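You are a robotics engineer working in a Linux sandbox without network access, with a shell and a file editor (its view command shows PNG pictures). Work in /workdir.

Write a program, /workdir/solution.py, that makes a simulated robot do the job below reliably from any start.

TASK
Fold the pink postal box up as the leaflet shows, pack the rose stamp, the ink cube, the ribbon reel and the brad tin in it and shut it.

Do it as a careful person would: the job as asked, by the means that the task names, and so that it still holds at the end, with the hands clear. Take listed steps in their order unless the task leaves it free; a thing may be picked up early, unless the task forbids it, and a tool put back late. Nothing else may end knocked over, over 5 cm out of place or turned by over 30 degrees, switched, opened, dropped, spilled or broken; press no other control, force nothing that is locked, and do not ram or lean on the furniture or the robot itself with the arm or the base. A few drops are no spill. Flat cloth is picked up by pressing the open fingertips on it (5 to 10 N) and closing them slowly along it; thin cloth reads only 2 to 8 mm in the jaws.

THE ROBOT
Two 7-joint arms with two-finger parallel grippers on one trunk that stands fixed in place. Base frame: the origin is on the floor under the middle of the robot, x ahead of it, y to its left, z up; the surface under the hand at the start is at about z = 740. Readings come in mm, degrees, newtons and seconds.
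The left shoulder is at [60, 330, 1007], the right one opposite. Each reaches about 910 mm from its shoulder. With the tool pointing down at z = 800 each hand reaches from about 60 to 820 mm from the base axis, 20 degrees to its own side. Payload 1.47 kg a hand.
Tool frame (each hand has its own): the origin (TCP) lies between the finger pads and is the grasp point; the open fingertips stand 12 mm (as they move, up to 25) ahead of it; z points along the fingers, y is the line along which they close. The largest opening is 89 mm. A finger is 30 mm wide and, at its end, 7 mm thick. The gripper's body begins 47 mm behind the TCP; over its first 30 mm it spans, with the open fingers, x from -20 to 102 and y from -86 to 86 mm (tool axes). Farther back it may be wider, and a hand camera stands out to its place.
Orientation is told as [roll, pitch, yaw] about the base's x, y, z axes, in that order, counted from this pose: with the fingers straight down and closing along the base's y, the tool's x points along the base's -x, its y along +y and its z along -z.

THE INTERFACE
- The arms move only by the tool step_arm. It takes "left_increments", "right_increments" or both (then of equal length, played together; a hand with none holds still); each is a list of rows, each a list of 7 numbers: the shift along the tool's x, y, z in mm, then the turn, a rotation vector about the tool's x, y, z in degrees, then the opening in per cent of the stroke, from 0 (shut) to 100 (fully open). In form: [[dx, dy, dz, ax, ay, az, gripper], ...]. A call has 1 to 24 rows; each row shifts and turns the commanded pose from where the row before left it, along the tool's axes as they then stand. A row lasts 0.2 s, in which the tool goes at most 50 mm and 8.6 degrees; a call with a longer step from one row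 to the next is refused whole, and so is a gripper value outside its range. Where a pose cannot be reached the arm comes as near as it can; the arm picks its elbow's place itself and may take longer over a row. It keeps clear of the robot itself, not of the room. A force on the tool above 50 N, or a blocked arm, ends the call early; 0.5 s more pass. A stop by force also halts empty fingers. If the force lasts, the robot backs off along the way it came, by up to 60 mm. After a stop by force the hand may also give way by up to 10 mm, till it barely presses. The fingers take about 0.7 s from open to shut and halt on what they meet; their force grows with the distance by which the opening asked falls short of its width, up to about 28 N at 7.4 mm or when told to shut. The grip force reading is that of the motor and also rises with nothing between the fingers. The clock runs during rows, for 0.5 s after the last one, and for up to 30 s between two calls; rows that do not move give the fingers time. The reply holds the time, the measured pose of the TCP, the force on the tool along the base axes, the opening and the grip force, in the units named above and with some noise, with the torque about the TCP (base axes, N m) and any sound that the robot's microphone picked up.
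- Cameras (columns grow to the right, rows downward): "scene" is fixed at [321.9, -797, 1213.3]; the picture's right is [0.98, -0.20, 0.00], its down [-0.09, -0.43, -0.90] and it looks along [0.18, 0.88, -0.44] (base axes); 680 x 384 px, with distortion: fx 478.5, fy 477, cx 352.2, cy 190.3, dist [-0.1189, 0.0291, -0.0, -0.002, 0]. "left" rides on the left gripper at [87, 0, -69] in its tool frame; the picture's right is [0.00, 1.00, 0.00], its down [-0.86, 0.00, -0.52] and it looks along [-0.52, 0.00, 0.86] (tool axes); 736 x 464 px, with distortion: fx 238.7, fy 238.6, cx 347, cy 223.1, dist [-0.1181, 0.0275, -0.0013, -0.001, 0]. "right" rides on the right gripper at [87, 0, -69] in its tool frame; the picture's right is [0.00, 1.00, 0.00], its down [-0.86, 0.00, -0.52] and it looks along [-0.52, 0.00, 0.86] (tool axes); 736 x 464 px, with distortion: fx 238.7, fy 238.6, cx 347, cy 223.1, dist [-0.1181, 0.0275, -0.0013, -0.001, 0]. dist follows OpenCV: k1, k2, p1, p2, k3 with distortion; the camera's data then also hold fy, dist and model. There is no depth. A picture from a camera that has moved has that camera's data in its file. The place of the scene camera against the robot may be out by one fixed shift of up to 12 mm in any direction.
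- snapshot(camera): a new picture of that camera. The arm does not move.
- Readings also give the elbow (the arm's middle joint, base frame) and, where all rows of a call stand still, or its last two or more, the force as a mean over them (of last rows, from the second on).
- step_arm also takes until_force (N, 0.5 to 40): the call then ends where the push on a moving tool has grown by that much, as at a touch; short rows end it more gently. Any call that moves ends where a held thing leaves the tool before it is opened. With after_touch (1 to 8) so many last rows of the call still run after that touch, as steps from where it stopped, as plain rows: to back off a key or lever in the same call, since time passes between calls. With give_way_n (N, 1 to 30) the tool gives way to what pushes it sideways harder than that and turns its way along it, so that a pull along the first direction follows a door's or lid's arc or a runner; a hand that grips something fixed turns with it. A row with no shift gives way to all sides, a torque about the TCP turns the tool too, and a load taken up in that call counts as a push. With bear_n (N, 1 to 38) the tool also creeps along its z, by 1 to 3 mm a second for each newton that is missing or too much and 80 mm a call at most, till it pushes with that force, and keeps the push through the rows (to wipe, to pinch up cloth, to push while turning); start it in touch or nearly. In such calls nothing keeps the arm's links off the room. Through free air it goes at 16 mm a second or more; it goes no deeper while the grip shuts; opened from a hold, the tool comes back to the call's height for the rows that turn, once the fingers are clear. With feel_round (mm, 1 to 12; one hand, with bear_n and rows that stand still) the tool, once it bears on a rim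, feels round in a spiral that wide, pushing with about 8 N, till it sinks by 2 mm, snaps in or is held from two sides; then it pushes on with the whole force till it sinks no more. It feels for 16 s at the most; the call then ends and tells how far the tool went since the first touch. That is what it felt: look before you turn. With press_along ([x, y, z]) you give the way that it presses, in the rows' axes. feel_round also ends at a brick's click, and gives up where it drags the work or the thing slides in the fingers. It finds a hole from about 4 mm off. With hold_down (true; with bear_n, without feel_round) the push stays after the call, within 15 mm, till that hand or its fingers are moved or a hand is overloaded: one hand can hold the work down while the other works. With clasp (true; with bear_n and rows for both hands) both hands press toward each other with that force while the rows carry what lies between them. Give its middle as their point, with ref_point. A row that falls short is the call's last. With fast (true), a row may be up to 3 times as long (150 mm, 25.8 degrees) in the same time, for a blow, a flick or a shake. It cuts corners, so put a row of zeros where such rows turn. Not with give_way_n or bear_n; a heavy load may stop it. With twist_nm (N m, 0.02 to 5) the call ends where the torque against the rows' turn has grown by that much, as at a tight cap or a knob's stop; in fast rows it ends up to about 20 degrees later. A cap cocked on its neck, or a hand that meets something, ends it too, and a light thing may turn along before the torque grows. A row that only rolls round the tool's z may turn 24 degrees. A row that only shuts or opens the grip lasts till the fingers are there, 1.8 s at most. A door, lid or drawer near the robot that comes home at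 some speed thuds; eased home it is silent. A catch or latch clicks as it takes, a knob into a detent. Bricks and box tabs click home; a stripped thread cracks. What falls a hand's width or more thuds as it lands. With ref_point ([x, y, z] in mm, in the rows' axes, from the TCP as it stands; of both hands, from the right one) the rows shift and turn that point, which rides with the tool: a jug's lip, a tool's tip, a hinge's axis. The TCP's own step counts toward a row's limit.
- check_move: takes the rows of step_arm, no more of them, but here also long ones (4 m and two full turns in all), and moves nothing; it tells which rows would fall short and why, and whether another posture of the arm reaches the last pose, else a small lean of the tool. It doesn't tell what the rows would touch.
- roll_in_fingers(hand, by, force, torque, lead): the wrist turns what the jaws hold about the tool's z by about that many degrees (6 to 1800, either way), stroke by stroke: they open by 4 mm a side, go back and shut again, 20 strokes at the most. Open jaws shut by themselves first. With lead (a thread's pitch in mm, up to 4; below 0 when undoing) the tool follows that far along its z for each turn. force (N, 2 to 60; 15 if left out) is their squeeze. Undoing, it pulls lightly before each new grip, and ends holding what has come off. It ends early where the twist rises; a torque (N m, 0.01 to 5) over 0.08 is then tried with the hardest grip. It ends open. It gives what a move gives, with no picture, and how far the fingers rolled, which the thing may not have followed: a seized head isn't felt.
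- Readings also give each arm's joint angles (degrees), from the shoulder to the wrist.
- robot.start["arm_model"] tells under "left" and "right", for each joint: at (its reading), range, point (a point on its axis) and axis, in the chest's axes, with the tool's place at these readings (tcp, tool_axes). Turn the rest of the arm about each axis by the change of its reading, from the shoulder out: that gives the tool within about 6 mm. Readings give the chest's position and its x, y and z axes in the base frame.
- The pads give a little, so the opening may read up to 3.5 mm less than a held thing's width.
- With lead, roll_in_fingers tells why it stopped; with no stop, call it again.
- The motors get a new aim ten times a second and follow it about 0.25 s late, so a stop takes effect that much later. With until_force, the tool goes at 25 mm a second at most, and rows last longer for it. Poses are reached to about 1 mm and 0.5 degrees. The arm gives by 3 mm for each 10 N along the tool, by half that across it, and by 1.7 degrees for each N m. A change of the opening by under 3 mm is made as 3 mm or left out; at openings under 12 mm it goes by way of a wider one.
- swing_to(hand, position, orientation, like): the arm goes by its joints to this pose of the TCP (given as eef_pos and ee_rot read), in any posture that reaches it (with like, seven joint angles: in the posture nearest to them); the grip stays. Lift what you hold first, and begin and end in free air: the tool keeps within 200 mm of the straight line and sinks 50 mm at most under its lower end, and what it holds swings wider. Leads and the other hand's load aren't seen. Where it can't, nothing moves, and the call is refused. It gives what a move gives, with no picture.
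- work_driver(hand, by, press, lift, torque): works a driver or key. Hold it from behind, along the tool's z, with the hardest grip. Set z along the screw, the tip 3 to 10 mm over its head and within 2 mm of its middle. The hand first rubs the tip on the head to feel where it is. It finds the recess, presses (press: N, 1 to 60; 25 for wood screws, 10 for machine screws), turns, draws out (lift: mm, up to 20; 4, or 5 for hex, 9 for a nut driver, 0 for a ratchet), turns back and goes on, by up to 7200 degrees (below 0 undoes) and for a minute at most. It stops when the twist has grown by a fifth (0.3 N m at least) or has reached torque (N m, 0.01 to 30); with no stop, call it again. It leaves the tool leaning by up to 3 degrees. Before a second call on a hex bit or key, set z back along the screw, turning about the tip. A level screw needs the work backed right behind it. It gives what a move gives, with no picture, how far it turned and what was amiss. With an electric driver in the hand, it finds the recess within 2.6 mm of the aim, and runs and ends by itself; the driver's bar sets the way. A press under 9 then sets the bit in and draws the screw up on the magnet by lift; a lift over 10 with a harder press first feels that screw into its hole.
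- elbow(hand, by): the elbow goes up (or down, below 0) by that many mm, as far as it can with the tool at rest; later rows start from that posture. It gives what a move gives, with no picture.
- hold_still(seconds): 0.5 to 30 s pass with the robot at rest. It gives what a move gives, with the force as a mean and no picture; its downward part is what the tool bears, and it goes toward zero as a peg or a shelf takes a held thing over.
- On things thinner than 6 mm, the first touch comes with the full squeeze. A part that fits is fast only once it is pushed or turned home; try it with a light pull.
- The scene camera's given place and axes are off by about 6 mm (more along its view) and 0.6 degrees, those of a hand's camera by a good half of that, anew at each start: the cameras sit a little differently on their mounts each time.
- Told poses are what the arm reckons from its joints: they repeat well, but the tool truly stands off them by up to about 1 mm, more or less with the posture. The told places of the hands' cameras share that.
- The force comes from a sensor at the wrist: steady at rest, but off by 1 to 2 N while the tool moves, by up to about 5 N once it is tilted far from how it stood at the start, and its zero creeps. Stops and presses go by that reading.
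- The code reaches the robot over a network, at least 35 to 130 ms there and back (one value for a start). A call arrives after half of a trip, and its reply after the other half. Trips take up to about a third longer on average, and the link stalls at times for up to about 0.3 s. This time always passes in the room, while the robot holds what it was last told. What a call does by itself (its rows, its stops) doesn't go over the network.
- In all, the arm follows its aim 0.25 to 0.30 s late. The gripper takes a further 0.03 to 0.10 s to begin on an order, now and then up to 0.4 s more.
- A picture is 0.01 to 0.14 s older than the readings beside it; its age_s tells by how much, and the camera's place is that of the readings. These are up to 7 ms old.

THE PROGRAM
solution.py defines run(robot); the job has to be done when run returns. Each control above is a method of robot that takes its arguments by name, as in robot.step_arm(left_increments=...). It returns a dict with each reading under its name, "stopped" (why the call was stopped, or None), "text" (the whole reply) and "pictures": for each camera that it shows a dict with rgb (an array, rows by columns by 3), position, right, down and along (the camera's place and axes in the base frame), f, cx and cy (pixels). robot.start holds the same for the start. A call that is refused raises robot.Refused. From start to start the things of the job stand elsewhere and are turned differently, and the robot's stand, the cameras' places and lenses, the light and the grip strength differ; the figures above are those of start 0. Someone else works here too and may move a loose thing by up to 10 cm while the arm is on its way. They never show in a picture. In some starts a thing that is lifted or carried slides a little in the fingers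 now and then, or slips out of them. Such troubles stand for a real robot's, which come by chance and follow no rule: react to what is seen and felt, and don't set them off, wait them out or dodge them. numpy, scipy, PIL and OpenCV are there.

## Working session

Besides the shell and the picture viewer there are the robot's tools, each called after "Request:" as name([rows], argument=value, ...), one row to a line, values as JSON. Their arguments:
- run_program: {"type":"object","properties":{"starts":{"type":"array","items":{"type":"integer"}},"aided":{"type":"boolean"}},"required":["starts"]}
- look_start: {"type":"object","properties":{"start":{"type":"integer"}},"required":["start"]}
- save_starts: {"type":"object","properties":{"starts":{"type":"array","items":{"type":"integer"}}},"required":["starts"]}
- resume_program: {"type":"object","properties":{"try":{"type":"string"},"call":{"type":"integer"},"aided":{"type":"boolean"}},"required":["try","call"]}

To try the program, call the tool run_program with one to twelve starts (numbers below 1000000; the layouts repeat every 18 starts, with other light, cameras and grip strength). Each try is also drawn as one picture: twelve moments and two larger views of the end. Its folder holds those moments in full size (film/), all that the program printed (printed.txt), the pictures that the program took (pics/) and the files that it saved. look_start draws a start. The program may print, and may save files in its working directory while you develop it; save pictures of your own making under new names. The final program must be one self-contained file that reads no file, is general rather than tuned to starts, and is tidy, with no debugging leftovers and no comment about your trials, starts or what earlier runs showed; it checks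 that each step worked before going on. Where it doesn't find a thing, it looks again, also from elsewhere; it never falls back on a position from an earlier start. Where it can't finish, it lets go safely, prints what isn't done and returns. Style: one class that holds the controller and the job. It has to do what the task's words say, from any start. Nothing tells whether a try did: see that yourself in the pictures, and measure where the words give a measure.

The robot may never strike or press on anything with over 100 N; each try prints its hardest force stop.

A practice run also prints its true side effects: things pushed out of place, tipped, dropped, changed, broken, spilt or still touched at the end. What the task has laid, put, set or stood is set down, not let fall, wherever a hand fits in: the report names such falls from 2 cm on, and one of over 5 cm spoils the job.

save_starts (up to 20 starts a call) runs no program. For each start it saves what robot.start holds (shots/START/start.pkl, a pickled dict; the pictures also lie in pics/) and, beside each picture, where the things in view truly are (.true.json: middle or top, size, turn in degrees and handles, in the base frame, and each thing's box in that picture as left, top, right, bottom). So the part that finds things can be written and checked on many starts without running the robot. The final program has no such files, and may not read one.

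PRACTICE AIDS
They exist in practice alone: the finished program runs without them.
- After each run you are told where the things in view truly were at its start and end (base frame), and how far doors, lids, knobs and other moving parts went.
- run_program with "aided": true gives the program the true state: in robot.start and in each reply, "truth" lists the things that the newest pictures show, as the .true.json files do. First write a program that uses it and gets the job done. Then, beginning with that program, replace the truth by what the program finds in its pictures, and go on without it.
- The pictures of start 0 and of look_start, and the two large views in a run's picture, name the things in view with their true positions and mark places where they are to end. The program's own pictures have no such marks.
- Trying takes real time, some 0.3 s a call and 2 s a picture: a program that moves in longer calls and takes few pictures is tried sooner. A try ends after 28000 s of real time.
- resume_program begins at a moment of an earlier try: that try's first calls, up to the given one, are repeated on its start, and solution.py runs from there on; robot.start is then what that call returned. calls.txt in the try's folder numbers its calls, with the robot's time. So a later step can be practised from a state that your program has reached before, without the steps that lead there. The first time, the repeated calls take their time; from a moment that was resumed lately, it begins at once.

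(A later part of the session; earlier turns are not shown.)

```bash
cd /workdir; cat src/f_fold.py
```

```text
    # ------------------------------------------------------------------ holding the box

    def hold_floor(self, hand, spot):
        """Presses the box's floor to the table with fingertips that lean out of the way."""
        if self.holding == (hand, spot) and self.force(hand)[2] > 20:
            return
        self.let_go()
        axes = tool(180, (0, 35 * np.sign(spot[1])))
        self.travel({hand: self.at((*spot, 75), axes)})
        self.look()
        self.go(hand, self.at((*spot, 75), axes), self.at((*spot, 14), axes))
        self.holding = (hand, spot)
        self.go(hand, self.at((*spot, -4), axes), step=4, until_force=3)
        for force in (28, 32):
            self.go(hand, self.bearing(hand, Z * force), step=5)
        if self.force(hand)[2] < 22 or not 0 < self.tip(hand)[2] < 11:
            raise RuntimeError("the fingertips don't bear on the box's floor")

    def hold_front(self, place):
        """Takes the front wall between the fingers, draws the tray to `place` and holds it down."""
        hand, axes = self.front_hand, tool(180)
        if self.holding != (hand, 'front'):
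            self.let_go()
            self.travel({hand: self.at((0, 78.3, 75), axes, 32)})
            self.look()
            self.go(hand, self.at((0, 78.3, 60), axes, 32))
            self.lower(hand, self.at((0, 78.3, 22), axes, 32))
            self.holding = (hand, 'front')
            if not 7 < self.grip(hand, 0) < 14:
                raise RuntimeError('the front wall is not between the fingers')
        if np.linalg.norm((self.place - place) * (1, 1, 3)) > 15:
            self.draw(hand, (0, 78.3, 22), axes, place)
        self.go(hand, self.loaded(hand, self.at((0, 78.3, 22), axes), Z * 10))

    def let_go(self):
        """Takes the hand that holds the box off it."""
        if self.holding:
            (hand, spot), self.holding = self.holding, None
            if spot == 'front':
                self.go(hand, self.bearing(hand, np.zeros(3)))
                self.grip(hand, 32)
            self.withdraw(hand, 100)

    # ------------------------------------------------------------------ folding the tray

    def finger_back(self, crease, out, axes):
        """For a shut upright hand: a function that gives the pose with its back so far out
        from a crease and its tip so high."""
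        offset = np.round(-out @ axes) * 7
        return lambda far, high: self.at(crease + out * far + Z * high, axes, 0, offset)

    def lift_edge(self, hand, crease, out, width, axes, push, stiffness, top):
        """Raises a flat panel: the back of a finger slides over the table against its cut
        edge, presses on that and swings about the crease. A finger that rides up on the
        card draws back first. Returns the table's height."""
        def arc(angle):
            c, s = cos_sin(angle)
            bending = min(190, stiffness * angle) / width
            force = (out * c + Z * s) * push + (out * s - Z * c) * bending
            pose = self.shifted(hand, (out * (c - 1) + Z * s) * width)
            return self.loaded(hand, pose, force - self.force(hand))

        finger, holder = self.finger_back(crease, out, axes), self.holding[0]
        self.go(hand, finger(width + 3.5, 75), finger(width + 3.5, 27))
        self.lower(hand, finger(width + 3.5, 3.5))
        self.settle(hand)
        for probe in (0, -1.2, -2.4, -3.6):
            self.go(hand, *[finger(width + 3.5, probe)] * 2)
            if self.force(hand)[2] > 1.5:
                break
        level = self.tip(hand)[2]
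        digs_in = self.give(hand, out)[2] < 0
        for _ in range(24):
            felt, height = self.force(hand) @ out, self.tip(hand)[2] - level
            if felt > push - 1:
                break
            aim = Z * 3.5
            if height > .65:
                aim = out * -6
            elif felt > 3.5 or height < .25 or self.force(hand)[2] > 2.5:
                aim = aim + out * min(felt + 4, 4.5 if digs_in and felt < 3.5 else push + 1)
            self.move({hand: [self.bearing(hand, aim)] * 2,
                       holder: [self.bearing(holder, Z * 31 - out * .45 * felt)]})
        self.go(hand, *map(arc, sweep(0, top, 7)))
        self.move({hand: [finger(width + 8, width * cos_sin(top)[1] - 4), finger(width + 8, 7)],
                   holder: [self.bearing(holder, Z * 31)]})
        return level

    def fold_side(self, side):
        """Folds a side wall so far over that it springs back to upright. One that nearly
        stands is folded less far, since the ears of a wall that leans in can't swing."""
        def on_wall(angle, pushing=True):
            c, s = cos_sin(angle)
            if angle <= 90:
                pose = finger(51 * c + 1.5 * s, max(low, 51 * s - np.interp(angle, [30, 60], [6.5, 9])))
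                force = out * np.interp(angle, [30, 50, 90], [9, 6, 4])
            else:
                radius = np.interp(angle, [90, 110], [42, 38])
                pose = finger(radius * c + 1.5 * s, 1.5 + radius * s - 1.5 * c)
                force = (out * s - Z * c) * np.interp(angle, [90, 130, 164], [5, 8, 16])
            return self.loaded(hand, pose, force * pushing)

        out = X * SIGN[side]
        facing_front = side == 'near' and self.to_box(np.zeros(3))[1] < -20
        end = SIGN['front' if facing_front else 'back']
        hand, holder = (self.front_hand, self.back_hand)[::end]
        axes = tool(end * (180 + 90 * SIGN[side]))
        if not self.holding:
            self.park(hand)
        self.hold_floor(holder, (-30 * SIGN[side], -25 * end))
        self.travel({hand: self.at(145 * out + (0, 35 * end, 75), axes)})
        self.look(side)
        low = 5
        if self.angles[side] < 15:
            low = .7 + self.lift_edge(hand, 81.5 * out + 35 * end * Y, out, 51, axes, 13, 11, 48)
        finger = self.finger_back(81.5 * out + 48 * end * Y, out, axes)
        self.go(hand, finger(58, self.tip(hand)[2]), finger(57, low + 2), finger(51, low + 2),
                *map(on_wall, (12, 19, 26, 34, 42, 52)))
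        if self.angles[side] < 50 and self.force(hand) @ out < 1.5:
            self.go(hand, finger(30, 65))
            return False
        most = 164 if self.angles[side] < 70 else 156
        self.go(hand, *map(on_wall, (64, 77, 90, *sweep(90, most, 12))))
        self.wait(5)
        self.go(hand, *(on_wall(angle, False) for angle in (140, 122, 105, 98, 92, 86, 80, 70)),
                finger(24, 75))
        self.angles.update({side: 89, f'{side} back ear': -36, f'{side} front ear': -36})
        self.look(side, f'{side} back ear', f'{side} front ear')
        return self.angles[side] > 82

    def fold_ear(self, side, end):
        """Sweeps an ear far in, so that it springs back to square with its wall."""
        def on_ear(angle, height):
            c, s = cos_sin(angle)
            outside = 1.5 + 15 * abs(c) + 12 * abs(s)
            return finger(85 - 36 * s + outside * c, 78.3 + 36 * c + outside * s, height)

        def finger(x, y, z):
            return self.at((x * SIGN[side], y * SIGN[end], z), axes)

        name, axes = f'{side} {end} ear', tool(180, (0, 10 * SIGN[end]))
        hand, holder = (self.front_hand, self.back_hand)[::SIGN[end]]
        self.hold_floor(holder, (-30, 25) if end == 'back' else (0, -40))
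        start = min(self.angles[name], 0) - 15
        self.travel({hand: on_ear(start, 75)})
        self.go(hand, on_ear(start, 55))
        self.lower(hand, on_ear(start, 27), 6)
        self.go(hand, *(on_ear(angle, np.interp(angle, [0, 60], [27, 19]))
                        for angle in sweep(start, 158, 16)))
        self.wait(4)
        path = [on_ear(angle, 19) for angle in sweep(158, 65, 24)]
        if end == 'front':
            path += [finger(120, 118, 32), *(finger(x, 60, 38) for x in (122, 106, 99, 95, 95, 99, 103, 112))]
        self.go(hand, *path, self.above(path[-1], 75 - self.to_box(path[-1].position)[2] + 24))
        self.angles[name] = 90
        self.look(name)
        return 80 < self.angles[name] < 105

    def roll_front(self):
        """Raises the front wall, rolls the inner wall over the ears and clicks its tabs home."""
        def raising(angle):
            (c, s), radius = cos_sin(angle), np.interp(angle, [18, 41, 70], [63, 65, 68])
            return self.loaded(hand, finger(radius * c, 1.5 + radius * s), (Y * s - Z * c) * 3.5)

        def jaws(inner, height, gap):
            return self.at((30, inner + gap / 2, height), tool(180, (15, 0)), gap)

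        def rolling(angle, radius, outer=None):
            c, s = cos_sin(angle)
            inner, height = 80 - radius * s + 1.5 * c, 63 + radius * c + 1.5 * s
            return jaws(inner + 7, height, 0) if outer is None else jaws(inner, height, outer - inner)

        def astride(outer, height, gap, lean):
            return self.at((30, outer, height), tool(180, (0, lean)), gap, -Y * gap / 2)

        def on_rim(height, force=0):
            return self.loaded(helper, self.at((-58, 77, height), tool(-90, (0, -20))), Z * force)

        def press_rim(force):
            if abs(self.force(helper)[2] - force) > 3:
                self.go(helper, *[self.bearing(helper, Z * force)] * 2)

        hand, helper = self.front_hand, self.back_hand
        self.hold_floor(helper, (0, -40))
        finger = self.finger_back(vec(30, 81.5, 0), Y, tool(180))
        stages = [(95, 33, 98), (115, 33, 93), (135, 34, 86), (155, 35, 84)]
        if self.angles['rim'] + self.angles['inner'] < 60:
            self.travel({hand: finger(115, 75)})
            flat = self.angles['front'] < 20
            if flat:
                self.look('front', 'rim', 'inner')
            if flat and self.angles['inner'] < 20:
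                self.lift_edge(hand, vec(30, 139.4, 0), Y, 51.7, tool(180), 10, 4, 76)
            self.go(hand, *(finger(y - 81.5, z) for y, z in
                            [(199, 7), (192, 6), (183, 8), (176, 13), (167, 17), (154, 18), (143, 20)]))
            if flat and self.force(hand)[1] < 2:
                self.go(hand, finger(90, 25), finger(115, 75))
                return False
            self.go(hand, *map(raising, (25, 33, 42, 55, 68, 81)), jaws(77, 76, 0), jaws(62, 76, 0))
            self.go(hand, rolling(75, 38))
            self.go(hand, *(jaws(50.7, 74.3, gap) for gap in (9, 18, 27, 36, 48)))
        else:
            self.travel({hand: astride(135, 80, STROKE, 55)})
            self.lower(hand, astride(135, 32, STROKE, 55))
            self.go(hand, astride(104, 42, STROKE, 55), astride(86, 48, STROKE, 55), step=8)
            self.go(hand, *(astride(86, 48, gap, lean) for gap, lean in
                            [(70, 55), (52, 55), (44, 50), (40, 38), (37, 24), (35, 10)]))
            del stages[:2]
        self.angles.update(front=50, rim=30, inner=76)
        for stage in stages:
            self.go(hand, rolling(*stage), step=6)
            if self.force(hand)[2] > 22:
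                raise RuntimeError('the inner wall jams')
        self.go(hand, jaws(67, 28, 16), step=3)
        self.let_go()
        self.go(helper, self.at((-58, -40, 90), tool(-110, (0, -30))),
                self.at((-58, 40, 85), tool(-90, (0, -20))), on_rim(70), on_rim(62))
        self.settle(helper)
        self.sounds = ''
        self.move({helper: [on_rim(58, 8)] * 2, hand: [jaws(66.7, 27, 16)] * 2})
        for gap in (9, 10, 8, 10, 9, 11) * 2:
            self.move({helper: [on_rim(56, 18)] * 3, hand: [jaws(68.7, 25, 14)] * 3})
            self.move({helper: [on_rim(54, 26)] * 3, hand: [jaws(82.7 - gap, 23, gap)] * 3})
            for force, height in ((36, 22), (41, 18), (43, 15)):
                if 'click' not in self.sounds:
                    press_rim(force)
                    self.go(hand, *[jaws(82.7 - gap, height, gap)] * 2)
            if 'click' in self.sounds:
                break
        else:
            self.go(helper, on_rim(60), self.at((-58, 0, 110), tool(-90, (0, -20))))
            raise RuntimeError("the inner wall's tabs don't click home")
        self.go(hand, *[jaws(69, 20, 18)] * 2)
        press_rim(36)
        self.wait(4)
        self.go(helper, on_rim(60), self.at((-58, 0, 110), tool(-90, (0, -20))))
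        self.travel({helper: self.at((0, -130, 170), tool(-135))})
        self.go(hand, *[jaws(62, 20, 32)] * 2, jaws(62, 90, 32))
        self.angles.update(front=90, rim=90, inner=90)
        self.look('front')
        if self.angles['front'] < 75:
            raise RuntimeError('the front wall has sprung open')
        self.angles.update(dict.fromkeys(self.loose, 90))
        self.loose, self.tray_place = [], self.place
        return True

    # ------------------------------------------------------------------ folding the lid

    def raise_back(self):
        """Tips the tray to get a finger under the lid, and swings lid and back wall upright."""
        def tipped(angle):
            tilt = turn(X, -angle)
            return self.at(83 * Y + tilt @ (0, -4.7, 22), tilt @ tool(180))

        def under_lid(angle, radius=220):
            _, along, inward = lid_frame(angle)
            clear = 1.5 + 7 * abs(cos_sin(angle - 45)[0])
            return self.at(along * radius - inward * clear + (0, -81.5, 1.5), axes)

        hand, axes = self.back_hand, tool(-180, (0, -45))
        self.hold_front(self.tray_place)
        self.travel({hand: self.at((0, -365, 70), axes)})
        self.look('back')
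        self.go(self.front_hand, *map(tipped, (0, 3, 6, 9, 12, 14)))
        self.go(hand, self.at((0, -360, 19), axes), self.at((0, -302, 19), axes), step=20)
        self.go(self.front_hand, *map(tipped, (10, 6, 3, 0)))
        self.hold_front(self.place)
        self.go(hand, *map(under_lid, sweep(8, 98, 10)))
        self.wait(3)
        self.go(hand, *map(under_lid, sweep(98, 30, 12)), under_lid(26, 290))
        self.angles['back'] = 35
        self.look_at_lid('lid')
        return self.angles['back'] > 25

    def look_at_lid(self, *unsure):
        """Looks from where the edges of the wings and the flap show against the table."""
        self.travel({self.back_hand: self.at((0, -235, 235), tool(-90))})
        self.look('back', *unsure)

    def pinch(self, hand, name):
        self.loosen(name)
        if not 1.5 < self.grip(hand, 0) < 8:
            raise RuntimeError(f'the {name} is not between the fingers')

    def fold_wing(self, side):
        """Pinches a wing and rolls it so far that it springs back to square with the lid."""
        def on_wing(angle, gap, distance=120):
            c, s = cos_sin(angle)
            out = X * SIGN[side] * c + inward * s
            point = crease + X * SIGN[side] * 77 + along * distance + out * 43
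            return self.at(point, tool_along(out * SIGN[side], -along), gap)

        hand, name, (x, y, yaw) = self.back_hand, f'{side} wing', self.tray_place
        if side == 'near':
            x, yaw = min(x + 30, 450), 10 * self.mirror
        self.hold_front((x, y, yaw))
        crease, along, inward = lid_frame(self.angles['back'], self.angles['lid'])
        start = self.angles[name]
        self.travel({hand: on_wing(start, 50, 230)})
        self.go(hand, on_wing(start, 50), step=30)
        self.pinch(hand, name)
        most = 154 if start < 94 else 28
        self.go(hand, *(on_wing(angle, 0) for angle in sweep(start, most, 8)))
        self.wait(6)
        self.go(hand, *(on_wing(angle, 0) for angle in sweep(most, 90, 8)))
        self.grip(hand, 36)
        self.go(hand, on_wing(90, 36, 235))
        self.angles.update({name: 88, 'flap': -20})
        self.look_at_lid(name, 'flap')
        return 86.5 < self.angles[name] < 96

    def fold_flap(self):
        """Pinches the flap and folds it. It is left a little open, to lock when tucked in."""
        def on_flap(opening, angle, gap, radius=10):
            crease, along, inward = lid_frame(opening, self.angles['lid'])
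            c, s = cos_sin(angle)
            out = along * c + inward * s
            return self.at(crease + along * 152.9 + out * radius, tool_along(X, -out), gap)

        hand, rest, start = self.back_hand, self.angles['back'], self.angles['flap']
        self.hold_front(self.tray_place)
        facing = max(start, -10)
        self.travel({hand: on_flap(rest, facing, 62, 80)})
        self.go(hand, on_flap(rest, facing, 62), step=30)
        self.pinch(hand, 'flap')
        self.go(hand, *(on_flap(*stage, 0) for stage in np.linspace((rest, facing), (18, 115), 17)))
        self.wait(4)
        self.go(hand, *(on_flap(*stage, 0) for stage in np.linspace((18, 115), (rest, 67), 8)[1:]))
        self.grip(hand, 28)
        self.go(hand, on_flap(rest, 67, 28, 80))
        self.angles.update(back=rest - 3, flap=65)
        self.look_at_lid('flap')
        return 55 < self.angles['flap'] < 78

    def shut(self):
        """Swings the lid over against a backstop, tucks the flap in and presses the lid home."""
        def front_tip(point, lean):
            return self.at(point, tool(180, (0, lean)), 0, (0, 7, 0))

        def on_lid(angle, distance, lean, gap=0):
            crease, along, inward = lid_frame(min(angle, 89), max(angle - 89, 0))
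            axes = tool(-180, (0, -lean))
            corners = [-Y * (gap / 2 + 7), -Y * (gap / 2 if gap else -7)]
            offset = max(corners, key=lambda corner: axes @ corner @ inward)
            return self.at(crease + along * distance - inward * 1.5, axes, gap, offset)

        def astride(angle):
            crease, along, inward = lid_frame(89, angle - 89)
            upper = crease + along * np.interp(angle, [115, 155], [62, 66]) - inward * 1.5
            span = upper - (0, -83.5 - np.interp(angle, [115, 155], [14, 0]), 38)
            gap, lean = np.linalg.norm(span), np.degrees(np.arctan2(span[2], span[1]))
            return self.at(upper, tool(-180, (0, -lean)), gap, -Y * gap / 2)

        def on_flap(angle, flap, radius=21, clear=0):
            crease, along, inward = lid_frame(89, angle - 89)
            c, s = cos_sin(flap)
            return front_tip(crease + along * 152.9 + (along * c + inward * s) * radius
                             + (along * s - inward * c) * (1.5 + clear), 22)

        def press(paths, force):
            if self.move(paths, until_force=force):
                raise RuntimeError('the lid jams')

        front, back = self.front_hand, self.back_hand
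        self.travel({front: front_tip((0, 160, 110), 50), back: on_lid(25, 260, 30)})
        self.look('back')
        low = np.clip(self.angles['back'] - 11, 14, 30)
        self.move({front: [front_tip((0, y, 40), 50) for y in (100, 88, 83.5)],
                   back: [on_lid(low, 220, 60), on_lid(low, 135, 60)]})
        self.go(back, *(on_lid(angle, np.interp(angle, [30, 60, 115], [135, 130, 62]),
                               np.interp(angle, [30, 70, 120], [60, 65, 50]))
                        for angle in sweep(low, 115, 6)))
        self.go(back, *(on_lid(118, 62, 52, gap) for gap in (18, 36, 54, 71)), astride(121))
        press({back: list(map(astride, sweep(121, 155, 4.3)))}, 10)
        self.go(front, front_tip((0, 125, 60), 50), front_tip((0, 135, 120), 30))
        self.angles.update(back=89, lid=62, flap=68)
        self.look('lid')
        reached = np.clip(self.angles['back'] + self.angles['lid'], 130, 165)
        self.move({front: [on_flap(reached, 55, 28, 15)], back: [astride(min(reached + 1, 157))]})
        self.go(front, *(self.loaded(front, on_flap(reached, flap), Y * (flap - 60) / 8)
                         for flap in (65, 75, 85, 93, 101)))
        angles = sweep(reached, 169, 3)
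        press({front: [self.loaded(front, on_flap(angle, 101), Y * 5) for angle in angles],
               back: list(map(astride, angles))}, 14)
        self.go(front, self.shifted(front, (0, 10, 6)), self.shifted(front, (0, 30, 46)))
        self.go(back, *map(astride, (172, 175, 178, 181)), until_force=12)
        self.wait(3)
        self.go(back, self.shifted(back, (0, -8, 10)), self.shifted(back, (0, -48, 70)))
        self.angles.update(back=89, lid=91, flap=88)
        self.travel({front: self.at((15, 150, 170), tool(180)), back: self.at((15, -150, 170), tool(-180))})
        self.look('lid', 'back')
        return self.angles['back'] + self.angles['lid'] > 172

    # ------------------------------------------------------------------ the job

    def back_off(self):
        """Sets down what is carried, lets go of the box and takes both hands away."""
        if self.carrying:
            hand, pose = self.way_back
            if self.pose(hand).gap > THINGS[self.carrying].width - 7:
                self.set_down(hand, pose)
            self.carrying = None
        for hand in (self.back_hand, self.front_hand):
            if not self.holding or hand != self.holding[0]:
                self.go(hand, self.pose(hand)._replace(gap=self.told[hand].gap))
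                if (gap := self.pose(hand).gap) > 1:
                    self.grip(hand, STROKE if 'inner' in self.loose else min(gap + 45, STROKE))
                self.withdraw(hand, 90)
        self.let_go()
        self.park(self.front_hand)
        self.park(self.back_hand)

    def attempt(self, what, step, *arguments):
        """Does a step till its check holds. After a snag it backs off and looks first."""
        snag = None
        for _ in range(5):
            try:
                if snag:
                    self.back_off()
                    if self.things:
                        self.recheck(*self.loose)
                    if self.placed:
                        self.make_room(self.place)
                snag = None
                if step(*arguments):
                    return
            except (RuntimeError, self.robot.Refused) as error:
                snag = error
        raise RuntimeError(f'could not {what}' + (f': {snag}' if snag else ''))

    def steps(self):
        """The job in the leaflet's order."""
        sides = ('far', 'near')
        return [('find the blank and the four things', self.survey),
                ('fold the near side wall', self.fold_side, 'near'),
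                ('draw the blank within reach', self.place_blank),
                ('fold the far side wall', self.fold_side, 'far'),
                *((f'fold the {side} {end} ear', self.fold_ear, side, end)
                  for end in ('back', 'front') for side in sides),
                ('roll the front wall in', self.roll_front),
                ('fold the back wall', self.raise_back),
                *((f'fold the {side} wing', self.fold_wing, side) for side in sides),
                ('fold the flap', self.fold_flap),
                *((f'pack the {name}', self.pack, name) for name in THINGS),
                ('shut the lid', self.shut)]

    def work(self):
        steps = self.steps()
        try:
            for hand in HANDS:
                self.unwind(hand)
            while steps:
                self.attempt(*steps[0])
                del steps[0]
            print('The box is folded, packed and shut.')
        except (RuntimeError, self.robot.Refused) as error:
            print(f'Stopped: {error}. Not done: ' + ', '.join(step[0] for step in steps) + '.')
            try:
                self.back_off()
            except (RuntimeError, self.robot.Refused) as error:
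                print(f'The hands may not be clear: {error}.')


def run(robot):
    BoxPacker(robot).work()
```

```bash
cd /workdir; cat src/a_head.py src/b_motion.py
```

```text
"""Folds the pink postal box, packs the four things in it and shuts it.

Lengths are in mm, angles in degrees, forces in N. Most moves are laid out in the box
frame: its origin is on the table under the middle of the box's floor, x points away
from the robot, y toward the front wall and z up. Where the lid lies to the robot's left,
that frame is a mirror image and the two hands swap their parts.
"""
import re
from collections import namedtuple
from contextlib import suppress
from itertools import product

import cv2
import numpy as np
from scipy import ndimage
from scipy.spatial import cKDTree
from scipy.spatial.transform import Rotation

X, Y, Z = np.eye(3)
HANDS = ('left', 'right')
SIGN = {'left': 1, 'right': -1, 'far': 1, 'near': -1, 'front': 1, 'back': -1}
TABLE = 740.0
STROKE = 88.7
TOOL_DOWN = np.diag([-1.0, 1.0, -1.0])
REST_JOINTS = [31, -37, -34, 133, -20, 80, 8]
JOINT_STIFFNESS = np.array([1700, 1100, 760, 850, 420, 600, 600]) * 1000.0

# Where the left hand looks from: x, y, height over the table and yaw.
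SURVEY = [(390, 170, 324, 0), (470, 190, 294, 90), (590, 150, 294, 180), (480, 130, 214, 180)]
WIDER_SURVEY = [(540, 350, 294, 180), (420, 380, 324, 90), (340, 190, 324, 90)]

# The room on the table that folding takes, as x and y ranges. The blank fills the first four.
WORK_ROOM = np.array([(-135, 145, -140, 140), (-124, 124, -290, 0), (-76, 76, -332, 0),
                      (-82, 82, 0, 192), (0, 50, 0, 232), (0, 172, -70, -15), (-42, 42, -460, 0)])

Pose = namedtuple('Pose', 'position axes gap')

# `height` and `part` tell how high and how large the part is that shows the thing's colour.
Thing = namedtuple('Thing', 'length width round height part radius berth')
THINGS = {
    'rose stamp': Thing(50, 36, False, 17, 1, 31, (-33, -35)),
    'ink cube': Thing(35, 35, False, 17, 1, 25, (33, -36)),
    'ribbon reel': Thing(50, 50, True, 16, .92, 25, (-33, 30)),
    'brad tin': Thing(44, 44, True, 20, .8, 22, (34, 28)),
}


def vec(*values):
    return np.array(values, float)


def unit(v):
    return v / np.linalg.norm(v, axis=-1, keepdims=True)


def cos_sin(angle):
    return np.cos(np.radians(angle)), np.sin(np.radians(angle))


def turn(axis, angle):
    return Rotation.from_rotvec(np.multiply(axis, np.radians(angle))).as_matrix()


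def wrap(angle, period=360):
    return (angle + period / 2) % period - period / 2


def sweep(start, end, step):
    """Even steps of at most `step` from `start` (left out) to `end`."""
    return np.linspace(start, end, int(np.ceil(abs(end - start) / step)) + 1)[1:]


def tool(yaw=0, lean=(0, 0)):
    """The axes of a tool that is turned by `yaw` and whose wrist then leans toward x and y."""
    return turn((-lean[1], lean[0], 0), 1) @ turn(Z, yaw) @ TOOL_DOWN


def tool_along(x, z):
    return np.stack([x, np.cross(z, x), z], 1)


def bearings(hand, axes):
    """The yaw and lean of base-frame tool axes, the yaw within the range of that wrist."""
    wrist = -axes[:, 2]
    lean = wrist[:2] / (np.hypot(*wrist[:2]) + 1e-9) * np.degrees(np.arccos(min(wrist[2], 1)))
    upright = TOOL_DOWN @ tool(0, lean).T @ axes @ TOOL_DOWN
    yaw, middle = np.degrees(np.arctan2(upright[1, 0], upright[0, 0])), 145 * SIGN[hand]
    return vec(middle + wrap(yaw - middle), *lean)


def tip_lead(gap):
    """How far the fingertips stand ahead of the TCP."""
    return np.interp(gap / STROKE, [0, .25, .5, .75, 1], [24.5, 25.3, 23.8, 19.6, 12.2])


def hand_blocks(gap):
    """The hand as blocks in its tool frame: x range, half width along y and z range."""
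    return [(-15, 15, gap / 2 + 12, -16, tip_lead(gap)), (-15, 15, gap / 2 + 21, -35, -16),
            (-20, 20, 48 + .4 * gap, -75, -35), (-35, 35, 50, -250, -45),
            (20, 102, 20, -98, -55), (-57, -35, 25, -115, -80)]


def lid_frame(back, lid=0):
    """The lid's crease, the way along the lid and its inner normal at these fold angles."""
    c, s = cos_sin(back)
    crease = vec(0, -81.5 - 51.1 * c, 1.5 + 51.1 * s)
    c, s = cos_sin(back + lid)
    return crease, vec(0, -c, s), vec(0, s, c)


def cut_pattern():
    """The blank's panels as name: (parent, point on its crease, way out, flat outline)."""
    def both(half):
        return half + [(-x, y) for x, y in half[::-1]]

    panels = {
        'floor': (None, None, None, both([(81.5, -81.5), (81.5, 81.5)])),
        'front': ('floor', (0, 81.5), Y, both([(81.5, 81.5), (81.5, 132.6)])),
        'rim': ('front', (0, 132.6), Y, both([(78.6, 132.6), (78.6, 139.4)])),
        'inner': ('rim', (0, 139.4), Y, both([(78.6, 139.4), (76.1, 188.1)])),
        'back': ('floor', (0, -81.5), -Y, both([(81.5, -132.6), (81.5, -81.5)])),
        'lid': ('back', (0, -132.6), -Y, both([(77, -285.5), (77, -132.6)])),
        'flap': ('lid', (0, -285.5), -Y, both([(61, -328.9), (73, -285.5)])),
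    }
    wall = [(81.5, -78.3), (132.5, -78.3), (132.5, 78.3), (81.5, 78.3)]
    ear = [(84, 78.3), (130.5, 78.3), (130.5, 117.5), (120.6, 137.6), (84, 137.6)]
    wing = [(77, -137.6), (77, -280), (120, -262.8), (120, -186), (114, -174),
            (107.5, -162.6), (98, -149.6), (88, -141.4)]
    for side in ('near', 'far'):
        sx = SIGN[side]
        panels[side] = ('floor', (81.5 * sx, 0), X * sx, [(x * sx, y) for x, y in wall])
        panels[f'{side} wing'] = ('lid', (77 * sx, 0), X * sx, [(x * sx, y) for x, y in wing])
        for end in ('back', 'front'):
            sy = SIGN[end]
            outline = [(x * sx, y * sy) for x, y in ear]
            panels[f'{side} {end} ear'] = (side, (0, 78.3 * sy), Y * sy, outline)
    return panels


PANELS = cut_pattern()


class BoxPacker:
    """The controller and the job."""

    def __init__(self, robot):
        self.robot = robot
        self.now = robot.start
        self.arm_model = robot.start['arm_model']
        self.told = {hand: self.pose(hand) for hand in HANDS}
        self.tare = {hand: np.zeros(3) for hand in HANDS}
        self.sounds = ''
        self.holding = None
        self.carrying = self.way_back = None
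        self.front_hand, self.back_hand = HANDS
        self.mirror = 1
        self.set_place((0, 0, 0))
        self.angles = dict.fromkeys(PANELS, 0.0)
        self.loose = []
        self.placed = False
        self.tray_place = None
        self.edges = {name: self.panel_edges(name) for name in PANELS}
        self.mounts = {hand: np.zeros(6) for hand in HANDS}
        self.whites = {}
        self.things = {}
        self.clutter = np.zeros((0, 3))
        self.table_edge = None

    # ------------------------------------------------------------------ poses and forces

    def pose(self, hand):
        turned = Rotation.from_euler('xyz', self.now[f'{hand}_ee_rot'], degrees=True).as_matrix()
        return Pose(vec(*self.now[f'{hand}_eef_pos']), turned @ TOOL_DOWN,
                    self.now[f'{hand}_grip_width'])

    def at(self, point, axes, gap=0, offset=(0, 0, 0)):
        """The pose that puts the fingertips' middle, or a point at `offset` from it in tool
        axes, at a point of the box frame."""
        tcp = point - axes @ (offset + Z * tip_lead(gap))
        return Pose(self.to_base(tcp), self.axes @ axes * (1, self.mirror, 1), gap)

    def tip(self, hand, offset=(0, 0, 0)):
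        position, axes, gap = self.pose(hand)
        return self.to_box(position + axes * (1, self.mirror, 1) @ (offset + Z * tip_lead(gap)))

    def force(self, hand):
        return (self.now[f'{hand}_wrist_force'] - self.tare[hand]) @ self.axes

    def give(self, hand, force):
        """How far the arm gives, in the base frame, under a force on its fingertips."""
        model, (position, axes, _) = self.arm_model[hand], self.pose(hand)
        frame, origin = np.transpose(self.now['chest axes']), vec(*self.now['chest position'])
        levers = []
        for axis, point, zero, angle in zip(model['axis'], model['point'], model['at'],
                                            self.now[f'{hand}_joint angles']):
            axis, point = frame @ axis, frame @ point + origin
            bend = turn(axis, angle - zero)
            frame, origin = bend @ frame, bend @ (origin - point) + point
            levers.append(np.cross(axis, position + 24 * axes[:, 2] - point))
        compliance = np.transpose(levers) / JOINT_STIFFNESS @ levers + .14 * np.eye(3)
        return compliance @ self.axes @ force

    def loaded(self, hand, pose, force):
        """The aim that brings the hand to `pose` against this force on it."""
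        return pose._replace(position=pose.position - self.give(hand, force))

    def bearing(self, hand, force):
        """The aim at which a hand that rests on something feels this force."""
        return self.loaded(hand, self.told[hand], force - self.force(hand))

    def shifted(self, hand, shift):
        return self.told[hand]._replace(position=self.told[hand].position + self.axes @ shift)

    # ------------------------------------------------------------------ moving

    @staticmethod
    def divide(start, path, step):
        """Fills in poses so that no step of the path is too long for one row."""
        poses = []
        for end in path:
            shift = end.position - start.position
            spin = Rotation.from_matrix(start.axes.T @ end.axes).as_rotvec(degrees=True)
            count = int(max(np.linalg.norm(shift) / step, np.linalg.norm(spin) / 8.2) - 1e-6) + 1
            poses += [Pose(start.position + shift * part, start.axes @ turn(spin, part), end.gap)
                      for part in np.arange(1, count + 1) / count]
            start = end
        return poses

    @staticmethod
    def increments(start, path):
        rows = []
        for end in path:
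            shift = (end.position - start.position) @ start.axes
            spin = Rotation.from_matrix(start.axes.T @ end.axes).as_rotvec(degrees=True)
            rows.append(np.r_[shift, spin, np.clip(100 * end.gap / STROKE, 0, 100)].tolist())
            start = end
        return rows

    def take(self, reply):
        self.now = reply
        self.sounds += str(reply.get('heard', ''))
        return reply['stopped']

    def sync(self, *hands):
        for hand in hands:
            self.told[hand] = self.pose(hand)._replace(gap=self.told[hand].gap)

    def move(self, paths, step=45, **options):
        """Plays a path of poses with each given hand. Returns whether a touch ended it.

        Card that slides off a finger stops a call like a dropped thing does. The paths
        then go on, and a hand that was pressing presses again.
        """
        restarts = 0
        while paths:
            paths = {hand: self.divide(self.told[hand], path, step) for hand, path in paths.items()}
            count = min(24, max(map(len, paths.values())))
            rows = {}
            for hand, path in paths.items():
                part = (path + path[-1:] * count)[:count]
                rows[f'{hand}_increments'] = self.increments(self.told[hand], part)
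            stopped = self.take(self.robot.step_arm(**rows, **options))
            self.told.update({hand: path[:count][-1] for hand, path in paths.items()})
            if not stopped:
                self.check_arrival(*paths)
                paths = {hand: path[count:] for hand, path in paths.items() if path[count:]}
                continue
            aims, restarts = dict(self.told), restarts + 1
            self.sync(*HANDS)
            touched = 'as much as was asked' in stopped
            if not touched and (self.carrying or restarts > 5 or 'left the tool' not in stopped):
                raise RuntimeError(stopped)
            for hand in set(HANDS) - set(paths):
                if np.linalg.norm(aims[hand].position - self.told[hand].position) > 2:
                    self.go(hand, aims[hand])
            if touched:
                return True
            row = int(re.search(r'row (\d+)', stopped)[1])
            paths = {hand: path[row - 1:] or path[-1:] for hand, path in paths.items()}
        return False

    def check_arrival(self, *hands):
        for hand in hands:
            aim, pose = self.told[hand], self.pose(hand)
            miss = pose.position - aim.position - self.give(hand, self.force(hand))
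            askew = np.degrees(Rotation.from_matrix(aim.axes.T @ pose.axes).magnitude())
            if np.linalg.norm(miss) > 12 or askew > 8:
                self.sync(hand)
                raise RuntimeError(f'the {hand} hand fell short of its aim')

    def go(self, hand, *path, **options):
        return self.move({hand: path}, **options)

    def wait(self, seconds):
        self.take(self.robot.hold_still(seconds=seconds))

    def grip(self, hand, gap):
        """Sets the jaws and returns the opening that they reach."""
        self.go(hand, *[self.told[hand]._replace(gap=gap)] * 3)
        return self.pose(hand).gap

    def settle(self, hand):
        """With the hand in free air, takes its measured pose and force as the new zero."""
        self.go(hand, self.told[hand])
        self.sync(hand)
        self.tare[hand] = vec(*self.now[f'{hand}_wrist_force'])

    def lower(self, hand, pose, force=4):
        """Brings a hand down to a pose with care for what may be in its way."""
        if self.go(hand, pose, step=5, until_force=force):
            raise RuntimeError(f'something is in the way of the {hand} hand')

    # ------------------------------------------------------------------ keeping clear

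    def obstacles(self, without=None):
        """The tops of all that stands on the table, as base-frame points."""
        tops = [self.clutter]
        for name, (axes, shift) in self.panel_frames().items():
            rim = self.edges[name][2]
            flat = np.concatenate([rim, *((rim[::3] - rim.mean(0)) * part + rim.mean(0)
                                          for part in (.25, .5, .75))])
            points = flat @ axes.T + shift
            tops.append(self.to_base(points[points[:, 2] > 6]))
        for name, (x, y, _) in self.things.items():
            if name != without:
                ring = np.transpose([*cos_sin(np.arange(0, 360, 15)), np.zeros(24)])
                tops += [ring * THINGS[name].radius * part + (x, y, TABLE + 24) for part in (.4, .95)]
        return np.concatenate(tops)

    @staticmethod
    def clearance(pose, tops):
        """How far the hand in this pose stays from posts that reach up to these points."""
        tops, least = tops[(abs(tops[:, :2] - pose.position[:2]) < 200).all(1)], 50
        for x0, x1, y, z0, z1 in hand_blocks(pose.gap):
            middle, half = vec(x0 + x1, 0, z0 + z1) / 2, vec(x1 - x0, 2 * y, z1 - z0) / 2
            level = (pose.position + pose.axes @ middle)[2]
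            local = (np.minimum(tops, (np.inf, np.inf, level)) - pose.position) @ pose.axes
            least = (abs(local - middle) - half).max(1).min(initial=least)
        return least

    def reaches(self, hand, pose):
        """Whether the arm's length and its wrist's turn suffice for a pose."""
        shoulder = vec(60, 330 * SIGN[hand], 0) + self.now['chest position']
        arm = pose.position - 247 * pose.axes[:, 2] - shoulder
        along = arm @ pose.axes[:, 2]
        length = np.hypot(along, np.sqrt(arm @ arm - along ** 2) - 76)
        yaw = SIGN[hand] * bearings(hand, pose.axes)[0]
        heading = SIGN[hand] * np.degrees(np.arctan2(arm[1], arm[0]))
        return length < 632 and -20 < yaw < 310 and abs(yaw - heading - 180) < 150

    def route(self, hand, goal, height):
        """The way to `goal` that crosses over as low as is safe, with the fingertips at
        `height` at least, and that turns the tool the way its wrist allows."""
        start, tops = self.told[hand], self.obstacles(self.carrying)
        for level in np.arange(height, 290, 20) + TABLE + 24:
            ends = [np.r_[pose.position[:2], max(pose.position[2], level), bearings(hand, pose.axes)]
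                    for pose in (start, goal)]
            change = ends[1] - ends[0]
            count = max(np.linalg.norm(change[:3]) / 44, np.linalg.norm(change[3:]) / 7.5)
            poses = [Pose(stage[:3], tool(stage[3], stage[4:]), goal.gap)
                     for stage in np.linspace(*ends, int(count) + 2)]
            if all(self.clearance(pose, tops) > 14 for pose in poses):
                break
        return [poses[0]._replace(gap=start.gap), *poses[1:], goal]

    def travel(self, goals, height=75):
        """Takes hands through free air to their goals, and keeps their elbows high."""
        for hand in goals:
            if self.wound_up(hand) and not self.carrying:
                self.park(hand)
        self.move({hand: self.route(hand, goal, height) for hand, goal in goals.items()})
        for hand in goals:
            if self.now[f'{hand}_elbow'][2] < TABLE + 380:
                self.take(self.robot.elbow(hand=hand, by=150))
        self.move({hand: [goal] for hand, goal in goals.items()})
        self.sync(*goals)
        self.tare.update({hand: vec(*self.now[f'{hand}_wrist_force']) for hand in goals})

    @staticmethod
    def rest_pose(hand):
        return Pose(vec(380, 400 * SIGN[hand], TABLE + 290), tool(180), 0)

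    def wound_up(self, hand):
        """Whether an arm has drifted into a posture in which its shoulder runs out of turn."""
        joints = self.now[f'{hand}_joint angles']
        return not -40 < joints[0] < 130 or abs(joints[2]) > 110

    def unwind(self, hand):
        with suppress(self.robot.Refused):
            self.take(self.robot.swing_to(hand=hand, position=self.rest_pose(hand).position.tolist(),
                                          orientation=[0, 0, 180], like=REST_JOINTS))
            self.sync(hand)

    def park(self, hand):
        """Takes a hand out of the other one's way."""
        pose, wound_up = self.rest_pose(hand), self.wound_up(hand)
        if np.linalg.norm(self.told[hand].position - pose.position) > 10:
            self.go(hand, *self.route(hand, pose, 75))
        if wound_up or self.wound_up(hand):
            self.unwind(hand)

    def withdraw(self, hand, distance):
        """Draws a hand back along its fingers."""
        pose = self.pose(hand)._replace(gap=self.told[hand].gap)
        self.go(hand, *(pose._replace(position=pose.position - far * pose.axes[:, 2])
                        for far in (3, 12, distance)), step=30)
```

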